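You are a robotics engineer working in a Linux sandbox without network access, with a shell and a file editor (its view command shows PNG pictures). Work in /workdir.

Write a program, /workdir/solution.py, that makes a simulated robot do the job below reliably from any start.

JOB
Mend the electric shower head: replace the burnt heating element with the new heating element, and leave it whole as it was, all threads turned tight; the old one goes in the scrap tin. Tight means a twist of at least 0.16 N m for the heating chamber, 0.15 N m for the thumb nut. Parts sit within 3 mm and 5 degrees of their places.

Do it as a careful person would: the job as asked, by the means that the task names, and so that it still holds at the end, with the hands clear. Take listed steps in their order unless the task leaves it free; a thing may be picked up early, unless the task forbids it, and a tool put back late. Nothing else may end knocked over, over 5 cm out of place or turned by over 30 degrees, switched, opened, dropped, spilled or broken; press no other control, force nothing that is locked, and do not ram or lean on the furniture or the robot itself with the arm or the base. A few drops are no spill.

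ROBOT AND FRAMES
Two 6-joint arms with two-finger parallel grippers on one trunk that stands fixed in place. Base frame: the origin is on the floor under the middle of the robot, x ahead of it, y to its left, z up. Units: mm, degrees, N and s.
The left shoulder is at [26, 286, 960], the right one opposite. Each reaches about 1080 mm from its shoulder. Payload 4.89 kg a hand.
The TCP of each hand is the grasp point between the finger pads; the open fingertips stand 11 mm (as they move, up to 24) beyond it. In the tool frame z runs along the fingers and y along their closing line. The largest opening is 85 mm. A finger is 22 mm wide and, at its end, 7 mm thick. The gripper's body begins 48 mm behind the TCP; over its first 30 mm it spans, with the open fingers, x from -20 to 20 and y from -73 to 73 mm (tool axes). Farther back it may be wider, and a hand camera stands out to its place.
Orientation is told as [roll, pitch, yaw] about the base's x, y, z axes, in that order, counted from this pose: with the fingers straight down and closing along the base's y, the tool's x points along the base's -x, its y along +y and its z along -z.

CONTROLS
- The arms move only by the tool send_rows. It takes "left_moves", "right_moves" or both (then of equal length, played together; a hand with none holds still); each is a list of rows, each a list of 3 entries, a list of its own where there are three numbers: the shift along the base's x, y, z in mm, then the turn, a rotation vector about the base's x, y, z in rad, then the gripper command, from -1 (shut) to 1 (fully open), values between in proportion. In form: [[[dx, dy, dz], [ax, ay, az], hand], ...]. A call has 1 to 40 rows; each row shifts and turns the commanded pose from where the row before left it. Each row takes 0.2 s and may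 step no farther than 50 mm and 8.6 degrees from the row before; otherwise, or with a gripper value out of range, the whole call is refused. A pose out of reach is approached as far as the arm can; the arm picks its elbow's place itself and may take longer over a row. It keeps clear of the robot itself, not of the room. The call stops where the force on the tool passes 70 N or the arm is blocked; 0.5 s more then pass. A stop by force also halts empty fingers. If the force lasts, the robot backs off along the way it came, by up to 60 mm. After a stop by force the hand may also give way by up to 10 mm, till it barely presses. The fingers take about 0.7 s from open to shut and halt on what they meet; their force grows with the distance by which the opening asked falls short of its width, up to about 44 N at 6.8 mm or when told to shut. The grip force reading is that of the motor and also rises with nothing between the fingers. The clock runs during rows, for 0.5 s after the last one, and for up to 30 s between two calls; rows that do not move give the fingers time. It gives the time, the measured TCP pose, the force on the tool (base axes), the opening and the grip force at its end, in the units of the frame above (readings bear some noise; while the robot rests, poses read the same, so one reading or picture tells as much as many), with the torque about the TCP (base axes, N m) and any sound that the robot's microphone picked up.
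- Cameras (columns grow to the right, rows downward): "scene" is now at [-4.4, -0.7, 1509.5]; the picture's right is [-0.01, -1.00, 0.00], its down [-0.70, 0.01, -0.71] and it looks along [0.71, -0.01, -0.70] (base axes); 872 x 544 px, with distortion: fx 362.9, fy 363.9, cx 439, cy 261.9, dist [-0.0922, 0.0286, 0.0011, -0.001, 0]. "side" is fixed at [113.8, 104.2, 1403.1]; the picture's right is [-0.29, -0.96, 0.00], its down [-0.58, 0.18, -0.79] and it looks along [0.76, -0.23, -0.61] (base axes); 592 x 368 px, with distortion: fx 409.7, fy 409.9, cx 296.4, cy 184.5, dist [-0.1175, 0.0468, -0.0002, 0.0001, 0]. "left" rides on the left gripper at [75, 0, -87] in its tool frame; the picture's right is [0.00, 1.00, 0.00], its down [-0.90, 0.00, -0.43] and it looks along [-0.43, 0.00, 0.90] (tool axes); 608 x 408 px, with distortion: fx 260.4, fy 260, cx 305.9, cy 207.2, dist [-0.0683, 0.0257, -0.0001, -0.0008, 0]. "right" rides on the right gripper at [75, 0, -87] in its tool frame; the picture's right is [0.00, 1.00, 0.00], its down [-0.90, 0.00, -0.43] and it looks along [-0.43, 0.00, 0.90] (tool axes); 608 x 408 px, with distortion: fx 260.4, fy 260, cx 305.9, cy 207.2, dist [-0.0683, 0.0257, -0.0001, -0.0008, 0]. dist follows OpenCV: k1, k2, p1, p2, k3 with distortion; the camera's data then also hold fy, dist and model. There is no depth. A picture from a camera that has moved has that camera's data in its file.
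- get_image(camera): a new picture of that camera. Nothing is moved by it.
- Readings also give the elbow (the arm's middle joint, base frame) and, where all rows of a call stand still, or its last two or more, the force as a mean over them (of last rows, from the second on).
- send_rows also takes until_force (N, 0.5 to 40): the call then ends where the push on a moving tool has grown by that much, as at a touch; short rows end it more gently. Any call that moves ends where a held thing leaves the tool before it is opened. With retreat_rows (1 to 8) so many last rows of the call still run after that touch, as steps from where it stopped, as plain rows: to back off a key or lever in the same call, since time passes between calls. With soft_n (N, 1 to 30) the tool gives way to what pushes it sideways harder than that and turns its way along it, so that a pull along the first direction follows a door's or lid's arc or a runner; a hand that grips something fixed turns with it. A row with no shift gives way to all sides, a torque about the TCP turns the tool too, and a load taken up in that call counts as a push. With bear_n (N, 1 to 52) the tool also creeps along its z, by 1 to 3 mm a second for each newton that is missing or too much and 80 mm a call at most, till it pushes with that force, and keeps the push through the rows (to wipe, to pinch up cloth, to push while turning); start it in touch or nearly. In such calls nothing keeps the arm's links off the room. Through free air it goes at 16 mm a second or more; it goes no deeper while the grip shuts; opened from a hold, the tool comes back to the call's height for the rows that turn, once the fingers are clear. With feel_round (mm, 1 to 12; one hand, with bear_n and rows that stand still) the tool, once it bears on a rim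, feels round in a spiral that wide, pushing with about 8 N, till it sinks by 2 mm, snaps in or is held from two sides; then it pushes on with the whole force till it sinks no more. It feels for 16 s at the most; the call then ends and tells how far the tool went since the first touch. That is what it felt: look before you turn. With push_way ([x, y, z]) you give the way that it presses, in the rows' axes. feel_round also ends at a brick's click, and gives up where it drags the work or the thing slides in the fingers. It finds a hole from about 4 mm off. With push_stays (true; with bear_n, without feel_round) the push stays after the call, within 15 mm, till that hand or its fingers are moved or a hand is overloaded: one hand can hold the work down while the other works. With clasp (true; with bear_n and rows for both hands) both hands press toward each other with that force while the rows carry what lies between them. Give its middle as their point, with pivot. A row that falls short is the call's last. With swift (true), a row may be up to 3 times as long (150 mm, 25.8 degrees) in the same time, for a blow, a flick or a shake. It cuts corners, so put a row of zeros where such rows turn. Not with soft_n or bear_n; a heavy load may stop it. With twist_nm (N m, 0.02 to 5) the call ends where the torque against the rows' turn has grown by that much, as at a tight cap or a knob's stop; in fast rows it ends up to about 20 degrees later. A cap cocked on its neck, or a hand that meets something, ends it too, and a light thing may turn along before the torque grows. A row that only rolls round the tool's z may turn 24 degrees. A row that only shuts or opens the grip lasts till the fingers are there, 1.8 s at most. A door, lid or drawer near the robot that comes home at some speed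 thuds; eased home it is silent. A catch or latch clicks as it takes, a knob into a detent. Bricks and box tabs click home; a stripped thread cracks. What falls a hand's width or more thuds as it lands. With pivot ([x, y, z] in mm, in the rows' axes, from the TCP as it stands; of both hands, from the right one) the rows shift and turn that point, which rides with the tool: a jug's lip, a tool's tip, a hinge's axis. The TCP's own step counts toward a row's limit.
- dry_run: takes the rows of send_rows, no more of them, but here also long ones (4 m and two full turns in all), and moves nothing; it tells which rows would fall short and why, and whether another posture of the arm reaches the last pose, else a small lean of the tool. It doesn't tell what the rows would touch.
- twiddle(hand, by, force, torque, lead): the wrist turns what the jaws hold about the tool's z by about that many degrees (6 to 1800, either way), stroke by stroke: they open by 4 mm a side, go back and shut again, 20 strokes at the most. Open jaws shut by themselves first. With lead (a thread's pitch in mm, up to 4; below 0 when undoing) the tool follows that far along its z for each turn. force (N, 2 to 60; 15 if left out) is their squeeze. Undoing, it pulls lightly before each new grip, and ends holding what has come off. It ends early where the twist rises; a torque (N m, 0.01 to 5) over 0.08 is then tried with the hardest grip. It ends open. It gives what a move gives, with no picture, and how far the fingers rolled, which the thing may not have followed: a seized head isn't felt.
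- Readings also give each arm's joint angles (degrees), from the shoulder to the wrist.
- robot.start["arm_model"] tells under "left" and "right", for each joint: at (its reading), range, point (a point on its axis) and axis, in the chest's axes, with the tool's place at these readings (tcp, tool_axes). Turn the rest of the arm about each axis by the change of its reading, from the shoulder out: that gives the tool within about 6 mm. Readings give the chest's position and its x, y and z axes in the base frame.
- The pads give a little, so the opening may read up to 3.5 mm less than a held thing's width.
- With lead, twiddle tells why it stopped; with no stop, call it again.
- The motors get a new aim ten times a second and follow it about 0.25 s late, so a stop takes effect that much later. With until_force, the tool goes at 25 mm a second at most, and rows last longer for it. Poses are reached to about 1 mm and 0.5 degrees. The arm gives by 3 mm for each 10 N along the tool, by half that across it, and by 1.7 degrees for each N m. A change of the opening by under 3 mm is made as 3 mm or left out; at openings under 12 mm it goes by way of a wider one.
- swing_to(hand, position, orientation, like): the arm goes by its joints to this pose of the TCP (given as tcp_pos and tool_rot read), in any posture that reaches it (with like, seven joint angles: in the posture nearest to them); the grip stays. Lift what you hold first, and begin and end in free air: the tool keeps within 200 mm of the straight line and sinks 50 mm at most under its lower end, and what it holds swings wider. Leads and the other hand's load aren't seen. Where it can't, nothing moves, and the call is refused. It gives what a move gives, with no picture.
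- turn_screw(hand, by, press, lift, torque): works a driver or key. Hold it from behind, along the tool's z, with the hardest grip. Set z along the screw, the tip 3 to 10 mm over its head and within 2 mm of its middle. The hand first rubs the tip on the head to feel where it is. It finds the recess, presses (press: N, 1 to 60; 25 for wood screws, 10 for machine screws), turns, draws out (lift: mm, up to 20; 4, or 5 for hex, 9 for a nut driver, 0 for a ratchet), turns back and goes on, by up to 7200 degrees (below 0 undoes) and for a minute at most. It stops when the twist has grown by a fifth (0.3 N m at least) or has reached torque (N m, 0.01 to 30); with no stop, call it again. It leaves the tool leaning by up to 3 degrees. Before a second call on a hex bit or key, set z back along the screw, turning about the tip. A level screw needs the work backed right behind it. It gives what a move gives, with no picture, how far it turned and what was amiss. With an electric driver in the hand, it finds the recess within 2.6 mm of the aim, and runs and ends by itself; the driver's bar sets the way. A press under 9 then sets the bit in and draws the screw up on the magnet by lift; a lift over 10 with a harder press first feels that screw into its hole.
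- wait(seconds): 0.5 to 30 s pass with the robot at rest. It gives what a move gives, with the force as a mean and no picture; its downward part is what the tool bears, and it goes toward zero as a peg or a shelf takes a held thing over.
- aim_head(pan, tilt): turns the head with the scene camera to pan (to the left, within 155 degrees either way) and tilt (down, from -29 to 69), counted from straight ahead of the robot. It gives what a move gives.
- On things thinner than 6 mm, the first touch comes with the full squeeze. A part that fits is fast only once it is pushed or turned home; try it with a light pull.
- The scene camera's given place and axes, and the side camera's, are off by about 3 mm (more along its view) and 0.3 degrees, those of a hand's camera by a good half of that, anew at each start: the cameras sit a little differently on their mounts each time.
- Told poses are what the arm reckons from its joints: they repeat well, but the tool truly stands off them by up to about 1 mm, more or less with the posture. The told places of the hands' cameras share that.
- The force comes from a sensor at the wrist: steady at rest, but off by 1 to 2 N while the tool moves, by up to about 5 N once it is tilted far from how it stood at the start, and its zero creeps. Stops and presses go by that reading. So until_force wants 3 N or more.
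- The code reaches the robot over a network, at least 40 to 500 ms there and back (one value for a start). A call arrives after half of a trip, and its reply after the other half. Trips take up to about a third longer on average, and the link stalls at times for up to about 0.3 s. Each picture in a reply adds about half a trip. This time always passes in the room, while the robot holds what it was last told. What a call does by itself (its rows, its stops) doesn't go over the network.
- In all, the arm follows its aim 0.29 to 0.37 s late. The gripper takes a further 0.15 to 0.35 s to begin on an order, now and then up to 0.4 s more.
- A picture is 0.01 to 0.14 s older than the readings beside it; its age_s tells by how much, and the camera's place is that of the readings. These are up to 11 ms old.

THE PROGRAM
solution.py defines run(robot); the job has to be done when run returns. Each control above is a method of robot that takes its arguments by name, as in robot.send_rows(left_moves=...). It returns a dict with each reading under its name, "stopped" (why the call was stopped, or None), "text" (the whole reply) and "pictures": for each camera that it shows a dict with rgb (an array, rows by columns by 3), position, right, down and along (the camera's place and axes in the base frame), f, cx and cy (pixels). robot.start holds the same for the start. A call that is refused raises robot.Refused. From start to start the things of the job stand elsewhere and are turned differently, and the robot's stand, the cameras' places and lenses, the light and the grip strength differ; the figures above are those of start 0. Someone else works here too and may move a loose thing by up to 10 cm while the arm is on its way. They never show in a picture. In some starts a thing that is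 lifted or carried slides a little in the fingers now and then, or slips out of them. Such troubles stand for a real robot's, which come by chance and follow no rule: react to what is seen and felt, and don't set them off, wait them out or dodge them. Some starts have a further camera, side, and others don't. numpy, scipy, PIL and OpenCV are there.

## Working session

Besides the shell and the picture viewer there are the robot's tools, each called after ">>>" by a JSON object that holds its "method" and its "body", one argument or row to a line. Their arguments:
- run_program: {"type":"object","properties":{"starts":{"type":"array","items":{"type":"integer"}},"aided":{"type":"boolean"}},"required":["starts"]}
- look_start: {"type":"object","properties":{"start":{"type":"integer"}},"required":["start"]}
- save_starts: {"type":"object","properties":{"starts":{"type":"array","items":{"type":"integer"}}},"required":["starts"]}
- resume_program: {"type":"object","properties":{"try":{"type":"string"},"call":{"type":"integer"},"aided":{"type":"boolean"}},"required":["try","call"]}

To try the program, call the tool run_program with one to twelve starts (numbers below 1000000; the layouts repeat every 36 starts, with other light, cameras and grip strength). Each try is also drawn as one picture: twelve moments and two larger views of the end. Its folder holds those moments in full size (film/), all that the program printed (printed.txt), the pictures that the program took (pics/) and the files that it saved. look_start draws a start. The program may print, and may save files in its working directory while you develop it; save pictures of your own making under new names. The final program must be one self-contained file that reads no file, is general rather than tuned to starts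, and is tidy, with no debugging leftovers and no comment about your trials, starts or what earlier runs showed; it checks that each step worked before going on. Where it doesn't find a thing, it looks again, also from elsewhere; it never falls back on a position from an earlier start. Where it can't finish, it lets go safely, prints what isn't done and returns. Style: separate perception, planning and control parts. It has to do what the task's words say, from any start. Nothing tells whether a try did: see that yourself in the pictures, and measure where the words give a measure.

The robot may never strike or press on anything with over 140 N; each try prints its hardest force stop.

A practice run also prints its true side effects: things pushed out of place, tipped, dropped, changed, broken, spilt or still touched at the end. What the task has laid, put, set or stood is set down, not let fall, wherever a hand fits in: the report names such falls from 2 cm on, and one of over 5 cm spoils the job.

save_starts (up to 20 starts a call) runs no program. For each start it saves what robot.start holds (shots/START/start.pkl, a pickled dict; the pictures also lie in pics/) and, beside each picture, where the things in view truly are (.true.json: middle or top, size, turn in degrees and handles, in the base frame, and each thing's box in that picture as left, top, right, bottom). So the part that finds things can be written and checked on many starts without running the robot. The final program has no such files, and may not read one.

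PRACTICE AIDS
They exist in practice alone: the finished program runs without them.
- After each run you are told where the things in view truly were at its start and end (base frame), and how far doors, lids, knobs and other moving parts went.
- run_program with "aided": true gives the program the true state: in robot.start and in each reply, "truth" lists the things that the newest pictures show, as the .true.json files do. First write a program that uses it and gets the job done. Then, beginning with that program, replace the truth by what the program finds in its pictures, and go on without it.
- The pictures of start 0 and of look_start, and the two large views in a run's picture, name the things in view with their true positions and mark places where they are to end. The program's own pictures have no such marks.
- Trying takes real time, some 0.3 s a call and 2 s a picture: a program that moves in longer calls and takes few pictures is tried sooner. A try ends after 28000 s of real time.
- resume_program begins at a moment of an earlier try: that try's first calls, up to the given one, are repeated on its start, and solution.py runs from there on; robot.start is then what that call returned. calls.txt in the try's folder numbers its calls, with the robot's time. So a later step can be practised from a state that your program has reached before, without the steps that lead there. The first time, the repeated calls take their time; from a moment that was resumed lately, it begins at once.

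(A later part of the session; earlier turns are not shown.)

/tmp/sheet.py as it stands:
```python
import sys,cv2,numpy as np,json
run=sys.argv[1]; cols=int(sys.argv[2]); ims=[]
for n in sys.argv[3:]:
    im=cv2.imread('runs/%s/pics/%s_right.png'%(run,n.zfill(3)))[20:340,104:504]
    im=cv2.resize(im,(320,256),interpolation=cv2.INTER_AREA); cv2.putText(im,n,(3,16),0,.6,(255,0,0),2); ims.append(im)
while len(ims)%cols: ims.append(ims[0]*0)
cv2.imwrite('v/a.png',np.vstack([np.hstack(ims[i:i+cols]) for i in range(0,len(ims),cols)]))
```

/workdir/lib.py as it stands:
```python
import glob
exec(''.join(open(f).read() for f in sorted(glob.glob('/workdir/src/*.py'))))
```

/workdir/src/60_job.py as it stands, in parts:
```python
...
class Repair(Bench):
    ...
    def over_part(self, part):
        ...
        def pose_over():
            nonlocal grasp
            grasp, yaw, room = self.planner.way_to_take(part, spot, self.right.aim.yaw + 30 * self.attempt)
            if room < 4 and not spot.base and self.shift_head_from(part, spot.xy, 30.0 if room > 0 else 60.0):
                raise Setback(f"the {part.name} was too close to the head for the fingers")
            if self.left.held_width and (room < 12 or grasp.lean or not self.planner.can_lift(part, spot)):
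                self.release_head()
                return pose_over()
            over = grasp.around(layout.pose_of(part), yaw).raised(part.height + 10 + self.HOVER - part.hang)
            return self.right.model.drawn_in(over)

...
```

>>> {"method": "run_program", "body": {
  "starts": [901],
  "aided": true
}}

```text
start 901: the program ran to its end; ended at 94 s after 32 calls; force stops 0; side effects: none; picture: runs/047_start901/film.png
truly, at the start (base frame, mm): shower body middle [652.0, -88.0, 765.0], turned 8.0 degrees; spray face middle [668.0, -86.0, 814.0], turned 8.0 degrees; seal ring middle [668.0, -86.0, 842.0], turned 8.0 degrees; new heating element middle [618.0, 138.0, 775.0], turned -52.0 degrees; thumb nut middle [668.0, -86.0, 853.0], turned 8.0 degrees; scrap tin top [990.0, -245.0, 744.0], turned -53.0 degrees; spares block middle [618.0, 138.0, 750.0], turned -52.0 degrees
truly, at the end (base frame, mm): shower body middle [622.0, -160.0, 765.0], turned -4.0 degrees; spray face middle [639.0, -161.0, 814.0], turned -4.0 degrees; seal ring middle [639.0, -161.0, 842.0], turned -4.0 degrees; new heating element middle [618.0, 138.0, 775.0], turned -52.0 degrees; thumb nut middle [639.0, -161.0, 853.0], turned -4.0 degrees; scrap tin top [990.0, -245.0, 744.0], turned -53.0 degrees; scrap tin middle [990.0, -245.0, 756.0], turned -53.0 degrees; woven napkin middle [570.0, 460.0, 768.0], its own corners [[625.0, 475.0, 765.0], [527.0, 453.0, 740.0], [583.0, 377.0, 740.0], [668.0, 491.0, 740.0]], 23% lying open; leaflet middle [984.0, 160.0, 873.0], turned -27.0 degrees
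```

```bash
cd /workdir; sed -i 's/self.shift_head_from(part, spot.xy, 30.0 if room > 0 else 60.0)/self.shift_head_from(part, spot.xy, 60.0)/' src/60_job.py; ./mk.sh; (W=420 ./fz.sh 0 100 0 5 new5 > /tmp/new5.out; W=420 ./fz.sh 0 150 0 2 new2 > /tmp/new2.out) > /dev/null 2>&1 &
sleep 1; grep -c "dev:" solution.py
```

```text
2187 solution.py
0
```

>>> {"method": "run_program", "body": {
  "starts": [924,925,926,927,928,929,930,931,932,933,934,935]
}}

```text
start 924: the program ran to its end; ended at 734 s after 369 calls; force stops 0; side effects: none; picture: runs/048_start924/film.png
truly, at the start (base frame, mm): shower body middle [799.0, -192.0, 765.0], turned -113.0 degrees; spray face middle [793.0, -207.0, 814.0], turned -113.0 degrees; seal ring middle [793.0, -207.0, 842.0], turned -113.0 degrees; new heating element middle [661.0, 74.0, 775.0], turned -72.0 degrees; thumb nut middle [793.0, -207.0, 853.0], turned -113.0 degrees; scrap tin top [1022.0, -264.0, 744.0], turned -47.0 degrees; spares block middle [661.0, 74.0, 750.0], turned -72.0 degrees; woven napkin middle [605.0, 425.0, 768.0], its own corners [[661.0, 440.0, 765.0], [562.0, 417.0, 740.0], [618.0, 342.0, 740.0], [703.0, 456.0, 740.0]], 23% lying open
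truly, at the end (base frame, mm): shower body middle [795.0, -192.0, 765.0], turned -113.0 degrees; spray face middle [789.0, -207.0, 814.0], turned -109.0 degrees; seal ring middle [789.0, -207.0, 842.0], turned -109.0 degrees; new heating element middle [788.0, -208.0, 780.0], turned -114.0 degrees; heating chamber middle [788.0, -208.0, 804.0], turned -24.0 degrees; thumb nut middle [788.0, -208.0, 853.0], turned 128.0 degrees; burnt heating element middle [998.0, -234.0, 756.0], turned -60.0 degrees; scrap tin top [1021.0, -265.0, 744.0], turned -47.0 degrees; scrap tin middle [1021.0, -265.0, 756.0], turned -47.0 degrees; woven napkin middle [605.0, 425.0, 768.0], its own corners [[661.0, 440.0, 765.0], [562.0, 417.0, 740.0], [618.0, 342.0, 740.0], [703.0, 456.0, 740.0]], 23% lying open; spares block middle [661.0, 75.0, 750.0], turned -72.0 degrees; leaflet middle [1029.0, 82.0, 873.0], turned -50.0 degrees

start 925: the program ran to its end; ended at 981 s after 469 calls; force stops 0; side effects: none; picture: runs/048_start925/film.png
truly, at the start (base frame, mm): shower body middle [831.0, -59.0, 765.0], turned -24.0 degrees; spray face middle [846.0, -65.0, 814.0], turned -24.0 degrees; seal ring middle [846.0, -65.0, 842.0], turned -24.0 degrees; new heating element middle [609.0, 121.0, 775.0], turned -64.0 degrees; thumb nut middle [846.0, -65.0, 853.0], turned -24.0 degrees; scrap tin top [1013.0, -226.0, 744.0], turned -81.0 degrees; spares block middle [609.0, 121.0, 750.0], turned -64.0 degrees; woven napkin middle [570.0, 460.0, 768.0], its own corners [[625.0, 475.0, 765.0], [527.0, 453.0, 740.0], [583.0, 377.0, 740.0], [668.0, 491.0, 740.0]], 23% lying open
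truly, at the end (base frame, mm): shower body middle [816.0, -15.0, 765.0], turned -26.0 degrees; spray face middle [832.0, -21.0, 814.0], turned -24.0 degrees; seal ring middle [831.0, -21.0, 842.0], turned 89.0 degrees; new heating element middle [831.0, -22.0, 780.0], turned -25.0 degrees; heating chamber middle [831.0, -22.0, 804.0], turned -14.0 degrees; thumb nut middle [831.0, -22.0, 853.0], turned -103.0 degrees; burnt heating element middle [1020.0, -253.0, 757.0], turned 103.0 degrees; scrap tin top [1012.0, -226.0, 744.0], turned -81.0 degrees; leaflet middle [990.0, 124.0, 873.0], turned -32.0 degrees; woven napkin middle [570.0, 460.0, 768.0], its own corners [[625.0, 475.0, 765.0], [527.0, 453.0, 740.0], [583.0, 377.0, 740.0], [668.0, 491.0, 740.0]], 23% lying open; spares block middle [609.0, 121.0, 750.0], turned -64.0 degrees; scrap tin middle [1012.0, -226.0, 756.0], turned -81.0 degrees
Setback: what the right hand held has slipped out.
Setback: what the right hand held has slipped out.
Setback: what the right hand held has slipped out.
Setback: the thumb nut was too close to the head for the fingers.

start 926: the program ran to its end; ended at 771 s after 384 calls; force stops 0; side effects: none; picture: runs/048_start926/film.png
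truly, at the start (base frame, mm): shower body middle [802.0, -57.0, 765.0], turned -32.0 degrees; spray face middle [816.0, -66.0, 814.0], turned -32.0 degrees; seal ring middle [816.0, -66.0, 842.0], turned -32.0 degrees; new heating element middle [613.0, 113.0, 775.0], turned -62.0 degrees; thumb nut middle [816.0, -66.0, 853.0], turned -32.0 degrees; scrap tin top [998.0, -216.0, 744.0], turned -31.0 degrees; spares block middle [613.0, 113.0, 750.0], turned -62.0 degrees; woven napkin middle [570.0, 460.0, 768.0], its own corners [[625.0, 475.0, 765.0], [527.0, 453.0, 740.0], [583.0, 377.0, 740.0], [668.0, 491.0, 740.0]], 23% lying open
truly, at the end (base frame, mm): shower body middle [801.0, -59.0, 765.0], turned -33.0 degrees; spray face middle [816.0, -68.0, 814.0], turned -35.0 degrees; seal ring middle [816.0, -68.0, 842.0], turned -34.0 degrees; new heating element middle [815.0, -68.0, 780.0], turned -31.0 degrees; heating chamber middle [815.0, -68.0, 804.0], turned -23.0 degrees; thumb nut middle [815.0, -68.0, 853.0], turned -97.0 degrees; burnt heating element middle [964.0, -192.0, 756.0], turned -39.0 degrees; scrap tin top [997.0, -216.0, 744.0], turned -31.0 degrees; leaflet middle [974.0, 123.0, 873.0], turned -46.0 degrees; scrap tin middle [997.0, -216.0, 756.0], turned -31.0 degrees; woven napkin middle [570.0, 460.0, 768.0], its own corners [[625.0, 475.0, 765.0], [527.0, 453.0, 740.0], [583.0, 377.0, 740.0], [668.0, 491.0, 740.0]], 23% lying open; spares block middle [612.0, 113.0, 750.0], turned -62.0 degrees

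start 927: the program ran to its end; ended at 849 s after 378 calls; force stops 0; side effects: none; picture: runs/048_start927/film.png
truly, at the start (base frame, mm): shower body middle [466.0, -571.0, 765.0], turned -108.0 degrees; spray face middle [461.0, -586.0, 814.0], turned -108.0 degrees; new heating element middle [531.0, -252.0, 775.0], turned -73.0 degrees; thumb nut middle [461.0, -586.0, 853.0], turned -108.0 degrees; scrap tin top [526.0, -771.0, 744.0], turned -95.0 degrees; woven napkin middle [728.0, 23.0, 768.0], its own corners [[778.0, -6.0, 765.0], [693.0, 48.0, 740.0], [679.0, -45.0, 740.0], [819.0, -24.0, 740.0]], 23% lying open; scrap tin middle [526.0, -771.0, 756.0], turned -95.0 degrees; spares block middle [531.0, -252.0, 750.0], turned -73.0 degrees
truly, at the end (base frame, mm): shower body middle [464.0, -570.0, 765.0], turned -109.0 degrees; spray face middle [459.0, -586.0, 814.0], turned -109.0 degrees; seal ring middle [459.0, -586.0, 842.0], turned -126.0 degrees; new heating element middle [459.0, -586.0, 780.0], turned -109.0 degrees; heating chamber middle [459.0, -586.0, 804.0], turned -11.0 degrees; thumb nut middle [459.0, -586.0, 853.0], turned 19.0 degrees; burnt heating element middle [531.0, -730.0, 756.0], turned -103.0 degrees; scrap tin top [525.0, -771.0, 744.0], turned -95.0 degrees; scrap tin middle [525.0, -771.0, 756.0], turned -95.0 degrees; leaflet middle [808.0, -494.0, 873.0], turned -88.0 degrees; spares block middle [531.0, -252.0, 750.0], turned -73.0 degrees

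start 928: the program ran to its end; ended at 873 s after 397 calls; force stops 0; side effects: none; picture: runs/048_start928/film.png
truly, at the start (base frame, mm): shower body middle [809.0, -125.0, 765.0], turned 13.0 degrees; spray face middle [825.0, -121.0, 814.0], turned 13.0 degrees; seal ring middle [825.0, -121.0, 842.0], turned 13.0 degrees; new heating element middle [613.0, 120.0, 775.0], turned -49.0 degrees; thumb nut middle [825.0, -121.0, 853.0], turned 13.0 degrees; scrap tin top [985.0, -223.0, 744.0], turned -64.0 degrees; spares block middle [613.0, 120.0, 750.0], turned -49.0 degrees
truly, at the end (base frame, mm): shower body middle [809.0, -126.0, 765.0], turned 12.0 degrees; spray face middle [826.0, -123.0, 814.0], turned 13.0 degrees; seal ring middle [824.0, -122.0, 842.0], turned 4.0 degrees; new heating element middle [825.0, -122.0, 780.0], turned -166.0 degrees; heating chamber middle [825.0, -122.0, 804.0], turned -136.0 degrees; thumb nut middle [825.0, -122.0, 853.0], turned -37.0 degrees; burnt heating element middle [965.0, -201.0, 757.0], turned -67.0 degrees; scrap tin top [984.0, -224.0, 744.0], turned -64.0 degrees; scrap tin middle [984.0, -224.0, 756.0], turned -64.0 degrees; woven napkin middle [570.0, 460.0, 768.0], its own corners [[625.0, 475.0, 765.0], [527.0, 453.0, 740.0], [583.0, 377.0, 740.0], [668.0, 491.0, 740.0]], 23% lying open; leaflet middle [998.0, 146.0, 873.0], turned -59.0 degrees; spares block middle [613.0, 119.0, 750.0], turned -49.0 degrees

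start 929: the program ran to its end; ended at 789 s after 377 calls; force stops 0; side effects: none; picture: runs/048_start929/film.png
truly, at the start (base frame, mm): shower body middle [755.0, -11.0, 765.0], turned -23.0 degrees; spray face middle [770.0, -17.0, 814.0], turned -23.0 degrees; seal ring middle [770.0, -17.0, 842.0], turned -23.0 degrees; new heating element middle [614.0, 132.0, 775.0], turned -41.0 degrees; thumb nut middle [770.0, -17.0, 853.0], turned -23.0 degrees; scrap tin top [991.0, -247.0, 744.0], turned -32.0 degrees; spares block middle [614.0, 132.0, 750.0], turned -41.0 degrees; woven napkin middle [570.0, 460.0, 768.0], its own corners [[625.0, 475.0, 765.0], [527.0, 453.0, 740.0], [583.0, 377.0, 740.0], [668.0, 491.0, 740.0]], 23% lying open
truly, at the end (base frame, mm): shower body middle [755.0, -11.0, 765.0], turned -24.0 degrees; spray face middle [770.0, -17.0, 814.0], turned -26.0 degrees; seal ring middle [771.0, -17.0, 842.0], turned -32.0 degrees; new heating element middle [771.0, -17.0, 780.0], turned -21.0 degrees; heating chamber middle [771.0, -17.0, 804.0], turned -101.0 degrees; thumb nut middle [771.0, -17.0, 853.0], turned 110.0 degrees; burnt heating element middle [971.0, -231.0, 757.0], turned -40.0 degrees; scrap tin top [991.0, -247.0, 744.0], turned -32.0 degrees; leaflet middle [969.0, 142.0, 873.0], turned -48.0 degrees; spares block middle [614.0, 132.0, 750.0], turned -41.0 degrees; woven napkin middle [570.0, 460.0, 768.0], its own corners [[625.0, 475.0, 765.0], [527.0, 453.0, 740.0], [583.0, 377.0, 740.0], [668.0, 491.0, 740.0]], 23% lying open; scrap tin middle [991.0, -247.0, 756.0], turned -32.0 degrees

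start 930: the program ran to its end; ended at 830 s after 376 calls; force stops 0; side effects: none; picture: runs/048_start930/film.png
truly, at the start (base frame, mm): shower body middle [808.0, -61.0, 765.0], turned -73.0 degrees; spray face middle [813.0, -77.0, 814.0], turned -73.0 degrees; seal ring middle [813.0, -77.0, 842.0], turned -73.0 degrees; new heating element middle [624.0, 128.0, 775.0], turned -47.0 degrees; thumb nut middle [813.0, -77.0, 853.0], turned -73.0 degrees; scrap tin top [995.0, -234.0, 744.0], turned -34.0 degrees; spares block middle [624.0, 128.0, 750.0], turned -47.0 degrees; woven napkin middle [570.0, 460.0, 768.0], its own corners [[625.0, 475.0, 765.0], [527.0, 453.0, 740.0], [583.0, 377.0, 740.0], [668.0, 491.0, 740.0]], 23% lying open
truly, at the end (base frame, mm): shower body middle [807.0, -62.0, 765.0], turned -73.0 degrees; spray face middle [812.0, -76.0, 814.0], turned -71.0 degrees; seal ring middle [811.0, -77.0, 842.0], turned -71.0 degrees; new heating element middle [812.0, -77.0, 780.0], turned -73.0 degrees; heating chamber middle [812.0, -77.0, 804.0], turned -22.0 degrees; thumb nut middle [812.0, -77.0, 853.0], turned 52.0 degrees; burnt heating element middle [1006.0, -257.0, 756.0], turned 130.0 degrees; scrap tin top [995.0, -234.0, 744.0], turned -34.0 degrees; leaflet middle [997.0, 134.0, 873.0], turned -51.0 degrees; scrap tin middle [995.0, -234.0, 756.0], turned -34.0 degrees; woven napkin middle [570.0, 460.0, 768.0], its own corners [[625.0, 475.0, 765.0], [527.0, 453.0, 740.0], [583.0, 377.0, 740.0], [668.0, 491.0, 740.0]], 23% lying open; spares block middle [624.0, 128.0, 750.0], turned -47.0 degrees

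start 931: the program ran to its end; ended at 911 s after 442 calls; force stops 0; side effects: none; picture: runs/048_start931/film.png
truly, at the start (base frame, mm): shower body middle [852.0, -167.0, 765.0], turned -29.0 degrees; spray face middle [867.0, -175.0, 814.0], turned -29.0 degrees; seal ring middle [867.0, -175.0, 842.0], turned -29.0 degrees; new heating element middle [653.0, 3.0, 775.0], turned -35.0 degrees; thumb nut middle [867.0, -175.0, 853.0], turned -29.0 degrees; scrap tin top [1034.0, -317.0, 744.0], turned -13.0 degrees; spares block middle [653.0, 3.0, 750.0], turned -35.0 degrees; woven napkin middle [605.0, 354.0, 768.0], its own corners [[661.0, 369.0, 765.0], [562.0, 347.0, 740.0], [618.0, 271.0, 740.0], [703.0, 385.0, 740.0]], 23% lying open
truly, at the end (base frame, mm): shower body middle [881.0, -220.0, 765.0], turned -31.0 degrees; spray face middle [895.0, -227.0, 814.0], turned -32.0 degrees; seal ring middle [895.0, -227.0, 842.0], turned -34.0 degrees; new heating element middle [895.0, -228.0, 780.0], turned -29.0 degrees; heating chamber middle [895.0, -228.0, 804.0], turned 145.0 degrees; thumb nut middle [895.0, -228.0, 853.0], turned -69.0 degrees; burnt heating element middle [1016.0, -311.0, 757.0], turned 79.0 degrees; scrap tin top [1034.0, -317.0, 744.0], turned -13.0 degrees; scrap tin middle [1034.0, -317.0, 756.0], turned -13.0 degrees; leaflet middle [1011.0, 37.0, 873.0], turned -57.0 degrees; woven napkin middle [605.0, 354.0, 768.0], its own corners [[661.0, 369.0, 765.0], [562.0, 347.0, 740.0], [618.0, 271.0, 740.0], [703.0, 385.0, 740.0]], 23% lying open; spares block middle [653.0, 3.0, 750.0], turned -35.0 degrees
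Setback: the shower head's pipe was not where it had been.

start 932: the program ran to its end; ended at 804 s after 387 calls; force stops 0; side effects: none; picture: runs/048_start932/film.png
truly, at the start (base frame, mm): shower body middle [702.0, -72.0, 765.0], turned 21.0 degrees; spray face middle [718.0, -66.0, 814.0], turned 21.0 degrees; seal ring middle [718.0, -66.0, 842.0], turned 21.0 degrees; new heating element middle [610.0, 106.0, 775.0], turned -60.0 degrees; thumb nut middle [718.0, -66.0, 853.0], turned 21.0 degrees; scrap tin top [1007.0, -222.0, 744.0], turned -72.0 degrees; spares block middle [610.0, 106.0, 750.0], turned -60.0 degrees; woven napkin middle [570.0, 460.0, 768.0], its own corners [[625.0, 475.0, 765.0], [527.0, 453.0, 740.0], [583.0, 377.0, 740.0], [668.0, 491.0, 740.0]], 23% lying open
truly, at the end (base frame, mm): shower body middle [702.0, -72.0, 765.0], turned 21.0 degrees; spray face middle [717.0, -67.0, 814.0], turned 19.0 degrees; seal ring middle [717.0, -67.0, 842.0], turned 27.0 degrees; new heating element middle [717.0, -66.0, 780.0], turned -157.0 degrees; heating chamber middle [717.0, -66.0, 804.0], turned -167.0 degrees; thumb nut middle [717.0, -66.0, 853.0], turned 152.0 degrees; burnt heating element middle [999.0, -219.0, 757.0], turned -77.0 degrees; scrap tin top [1007.0, -223.0, 744.0], turned -72.0 degrees; spares block middle [610.0, 106.0, 750.0], turned -60.0 degrees; woven napkin middle [570.0, 460.0, 768.0], its own corners [[625.0, 475.0, 765.0], [527.0, 453.0, 740.0], [583.0, 377.0, 740.0], [668.0, 491.0, 740.0]], 23% lying open; leaflet middle [970.0, 134.0, 873.0], turned -57.0 degrees; scrap tin middle [1007.0, -223.0, 756.0], turned -72.0 degrees

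start 933: the program ran to its end; ended at 853 s after 397 calls; force stops 0; side effects: none; picture: runs/048_start933/film.png
truly, at the start (base frame, mm): shower body middle [782.0, -92.0, 765.0], turned 8.0 degrees; spray face middle [798.0, -90.0, 814.0], turned 8.0 degrees; seal ring middle [798.0, -90.0, 842.0], turned 8.0 degrees; new heating element middle [590.0, 192.0, 775.0], turned -54.0 degrees; thumb nut middle [798.0, -90.0, 853.0], turned 8.0 degrees; scrap tin top [1021.0, -158.0, 744.0], turned -53.0 degrees; spares block middle [590.0, 192.0, 750.0], turned -54.0 degrees
truly, at the end (base frame, mm): shower body middle [782.0, -94.0, 765.0], turned 7.0 degrees; spray face middle [799.0, -92.0, 814.0], turned -178.0 degrees; seal ring middle [799.0, -92.0, 842.0], turned 6.0 degrees; new heating element middle [799.0, -92.0, 780.0], turned 7.0 degrees; heating chamber middle [799.0, -92.0, 804.0], turned 9.0 degrees; thumb nut middle [799.0, -92.0, 853.0], turned -114.0 degrees; burnt heating element middle [1001.0, -122.0, 756.0], turned 119.0 degrees; scrap tin top [1021.0, -159.0, 744.0], turned -53.0 degrees; scrap tin middle [1021.0, -159.0, 756.0], turned -53.0 degrees; woven napkin middle [570.0, 531.0, 768.0], its own corners [[625.0, 546.0, 765.0], [527.0, 523.0, 740.0], [583.0, 448.0, 740.0], [668.0, 562.0, 740.0]], 23% lying open; leaflet middle [1001.0, 205.0, 873.0], turned -48.0 degrees; spares block middle [590.0, 192.0, 750.0], turned -54.0 degrees
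Setback: what the right hand held has slipped out.

start 934: the program ran to its end; ended at 836 s after 383 calls; force stops 0; side effects: none; picture: runs/048_start934/film.png
truly, at the start (base frame, mm): shower body middle [476.0, -541.0, 765.0], turned -98.0 degrees; spray face middle [474.0, -557.0, 814.0], turned -98.0 degrees; new heating element middle [583.0, -247.0, 775.0], turned -75.0 degrees; heating chamber middle [474.0, -557.0, 804.0], turned -98.0 degrees; thumb nut middle [474.0, -557.0, 853.0], turned -98.0 degrees; scrap tin top [586.0, -776.0, 744.0], turned -123.0 degrees; woven napkin middle [778.0, 23.0, 768.0], its own corners [[828.0, -6.0, 765.0], [743.0, 48.0, 740.0], [729.0, -45.0, 740.0], [869.0, -25.0, 740.0]], 23% lying open; scrap tin middle [586.0, -776.0, 756.0], turned -123.0 degrees; spares block middle [583.0, -247.0, 750.0], turned -75.0 degrees
truly, at the end (base frame, mm): shower body middle [477.0, -541.0, 765.0], turned -99.0 degrees; spray face middle [475.0, -557.0, 814.0], turned -13.0 degrees; seal ring middle [475.0, -556.0, 842.0], turned -97.0 degrees; new heating element middle [475.0, -557.0, 780.0], turned -99.0 degrees; heating chamber middle [475.0, -557.0, 804.0], turned -40.0 degrees; thumb nut middle [475.0, -557.0, 853.0], turned -138.0 degrees; burnt heating element middle [575.0, -770.0, 757.0], turned 58.0 degrees; scrap tin top [586.0, -776.0, 744.0], turned -123.0 degrees; scrap tin middle [586.0, -776.0, 756.0], turned -123.0 degrees; spares block middle [583.0, -247.0, 750.0], turned -75.0 degrees; leaflet middle [859.0, -496.0, 873.0], turned -99.0 degrees
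Setback: the spray face was not where it had been.

start 935: the program ran to its end; ended at 823 s after 378 calls; force stops 0; side effects: none; picture: runs/048_start935/film.png
truly, at the start (base frame, mm): shower body middle [767.0, -216.0, 765.0], turned -102.0 degrees; spray face middle [764.0, -232.0, 814.0], turned -102.0 degrees; seal ring middle [764.0, -232.0, 842.0], turned -102.0 degrees; new heating element middle [647.0, 29.0, 775.0], turned -19.0 degrees; thumb nut middle [764.0, -232.0, 853.0], turned -102.0 degrees; scrap tin top [1024.0, -343.0, 744.0], turned -48.0 degrees; spares block middle [647.0, 29.0, 750.0], turned -19.0 degrees; woven napkin middle [605.0, 354.0, 768.0], its own corners [[661.0, 369.0, 765.0], [562.0, 347.0, 740.0], [618.0, 271.0, 740.0], [703.0, 385.0, 740.0]], 23% lying open
truly, at the end (base frame, mm): shower body middle [765.0, -216.0, 765.0], turned -103.0 degrees; spray face middle [761.0, -231.0, 814.0], turned -98.0 degrees; seal ring middle [761.0, -232.0, 842.0], turned -86.0 degrees; new heating element middle [762.0, -232.0, 780.0], turned -101.0 degrees; heating chamber middle [762.0, -232.0, 804.0], turned 14.0 degrees; thumb nut middle [762.0, -232.0, 853.0], turned 44.0 degrees; burnt heating element middle [1016.0, -346.0, 757.0], turned 127.0 degrees; scrap tin top [1024.0, -343.0, 744.0], turned -48.0 degrees; scrap tin middle [1024.0, -343.0, 756.0], turned -48.0 degrees; woven napkin middle [605.0, 354.0, 768.0], its own corners [[661.0, 369.0, 765.0], [562.0, 347.0, 740.0], [618.0, 271.0, 740.0], [703.0, 385.0, 740.0]], 23% lying open; spares block middle [647.0, 29.0, 750.0], turned -20.0 degrees; leaflet middle [1015.0, 40.0, 873.0], turned -54.0 degrees
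```

```bash
cd /workdir; head -1 /tmp/new5.out; grep FAIL /tmp/new5.out | grep -v "^ " | cut -c1-420; head -1 /tmp/new2.out; grep "^FAIL" /tmp/new2.out | cut -c1-420; grep -c CRAMP /tmp/new5.txt /tmp/new2.txt; pgrep -f fuzz.py | wc -l; ls runs/048_start925/pics/*right.png | sed 's/.*\///;s/_right.png//' | tr '\n' ' '
```

```text
      2 FAIL      73 ok        25 warn 
FAIL 23 L0  11s 1506 slip heating chamber at -81 lying True way 270 | slip: drew 30 mm 0 deg | slip: drew 12 mm 0 deg | slip: drew 16 mm 0 deg | slip: drew 22 mm 0 deg | slip: drew 5 mm 0 deg | slip: drew 15 mm 0 deg | slip: drew 3 mm 0 deg | slip: drew 11 mm 0 deg
FAIL 39 L25  7s 965 slip heating chamber at 122 lying True way 90 | slip: drew 45 mm 0 deg | slip: drew 16 mm 0 deg
/tmp/new5.txt:1
2
000 006 010 013 017 020 022 025 029 032 039 044 112 116 118 126 131 134 142 146 150 157 161 164 203 207 210 217 221 224 232 237 241 245 269 273 279 308 311 317 324 327 333 341 344 352 355 359 364 371 375 384 386 389 396 398 400 403 405 407 410 414 422 424 426 441 448 453 518 grep: /tmp/new2.txt: No such file or directory
```

View /workdir/runs/048_start925/film.png

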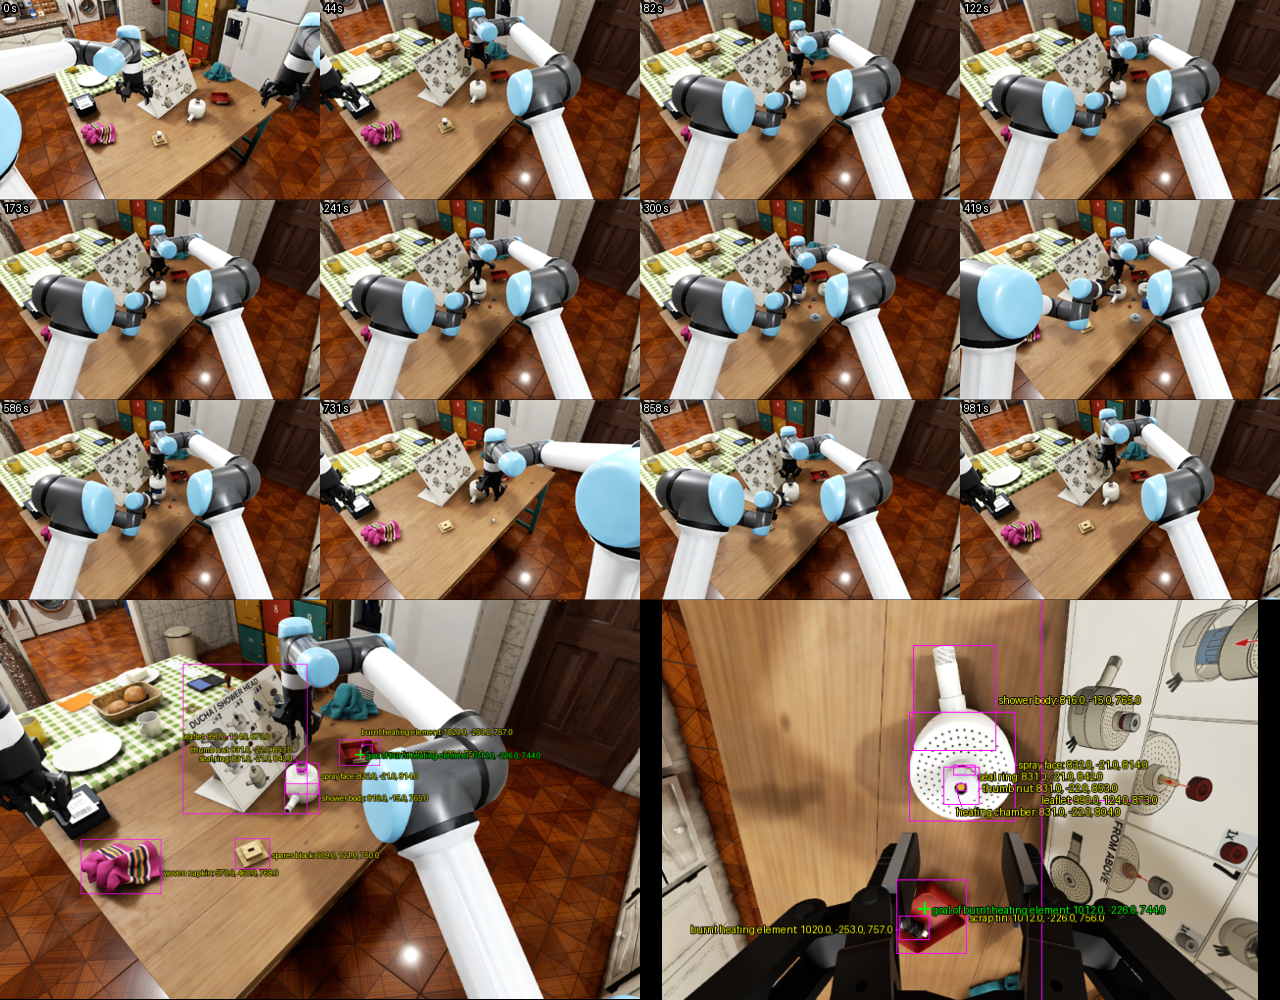

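```bash
cd /workdir; python3 /tmp/sheet.py 048_start925 5 112 116 118 126 131 134 355 359 364 371 375 384 386 389 396 398 400 403 405 407 410 414 422 424 426; cp v/a.png v/b.png; ls runs/048_start933/pics/*right.png | sed 's/.*\///;s/_right.png//' | tr '\n' ' '
```

```text
000 006 009 011 015 018 020 024 027 029 038 042 111 115 118 124 129 132 139 143 147 154 158 161 198 203 207 214 218 221 229 234 240 244 262 265 271 302 306 311 318 321 329 331 334 340 348 351 356 364 367 372 442 
```

View /workdir/v/b.png

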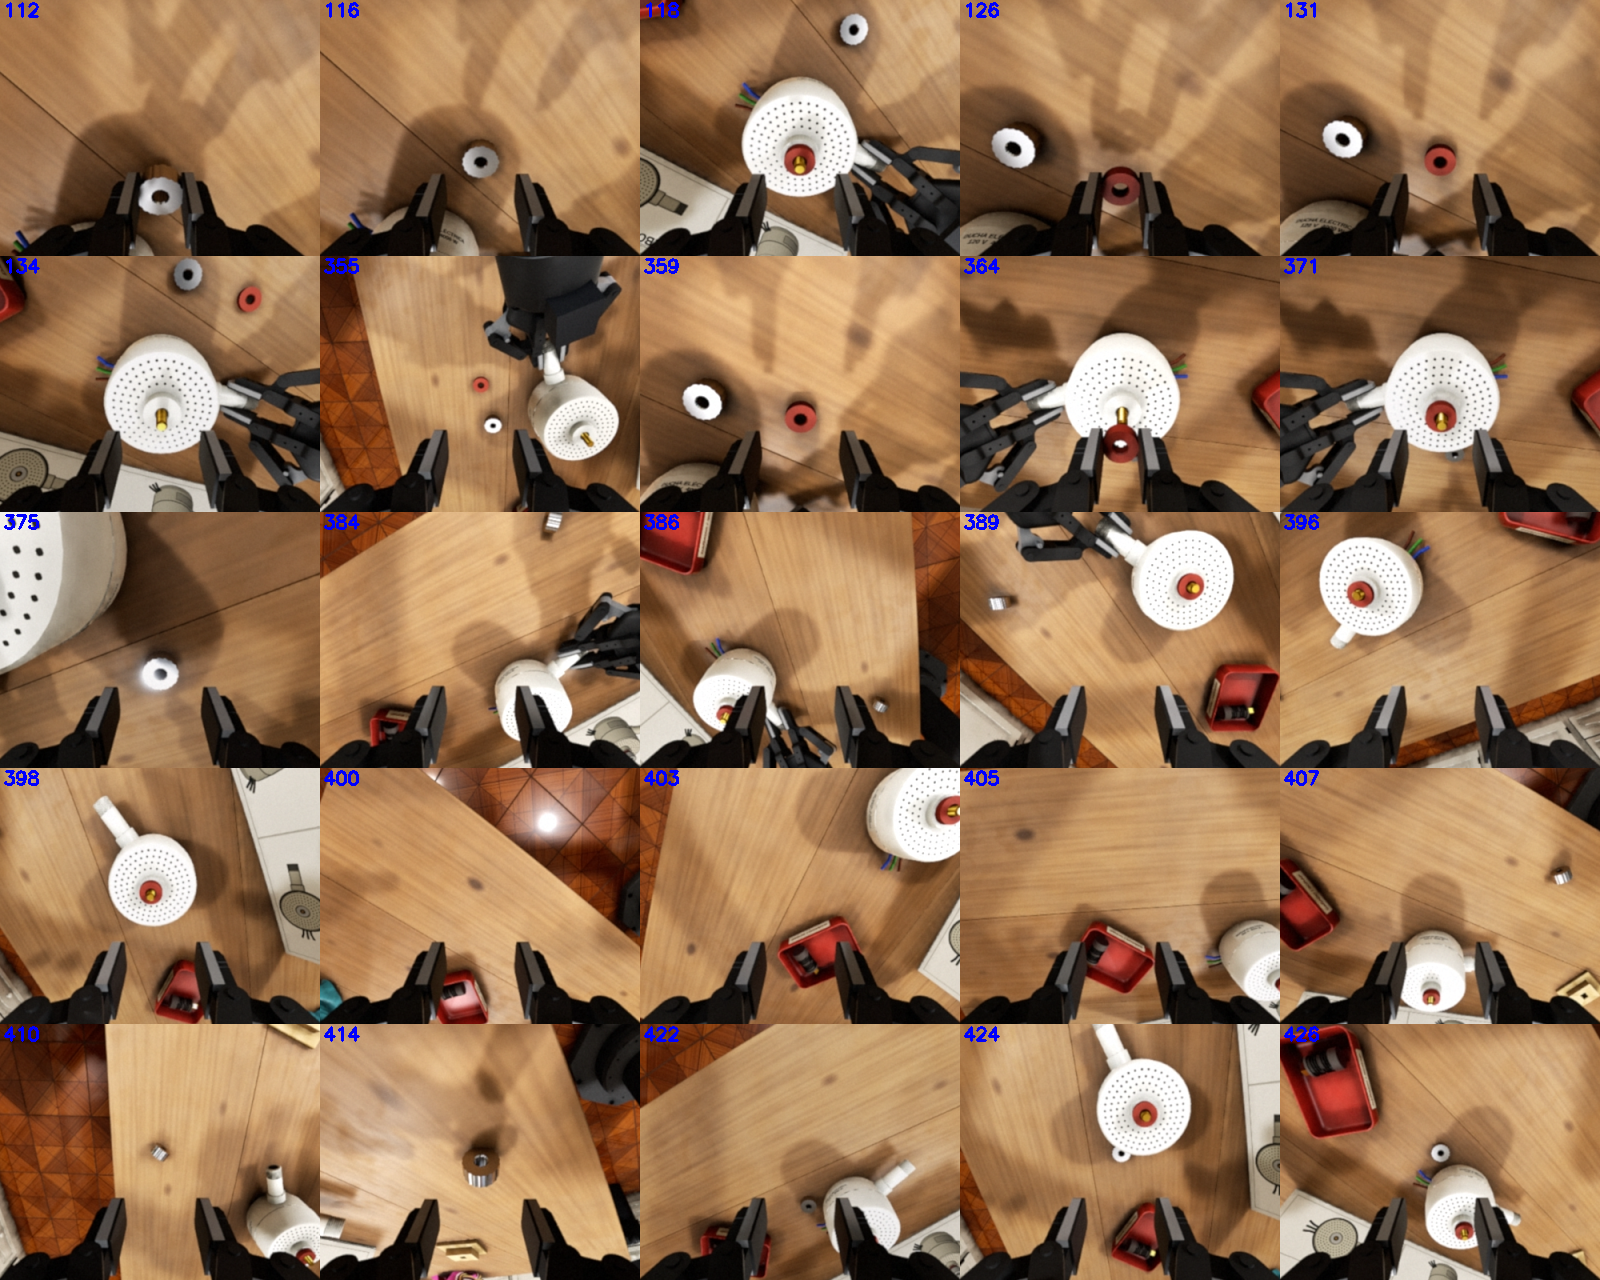

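```bash
cd /workdir; cp solution.py v/solution_v17.py; rm -rf v/src_v17; cp -r src v/src_v17; cmp solution.py runs/048_start925/solution.py && echo same; python3 /tmp/sheet.py 048_start933 4 321 329 331 334
```

```text
same
```

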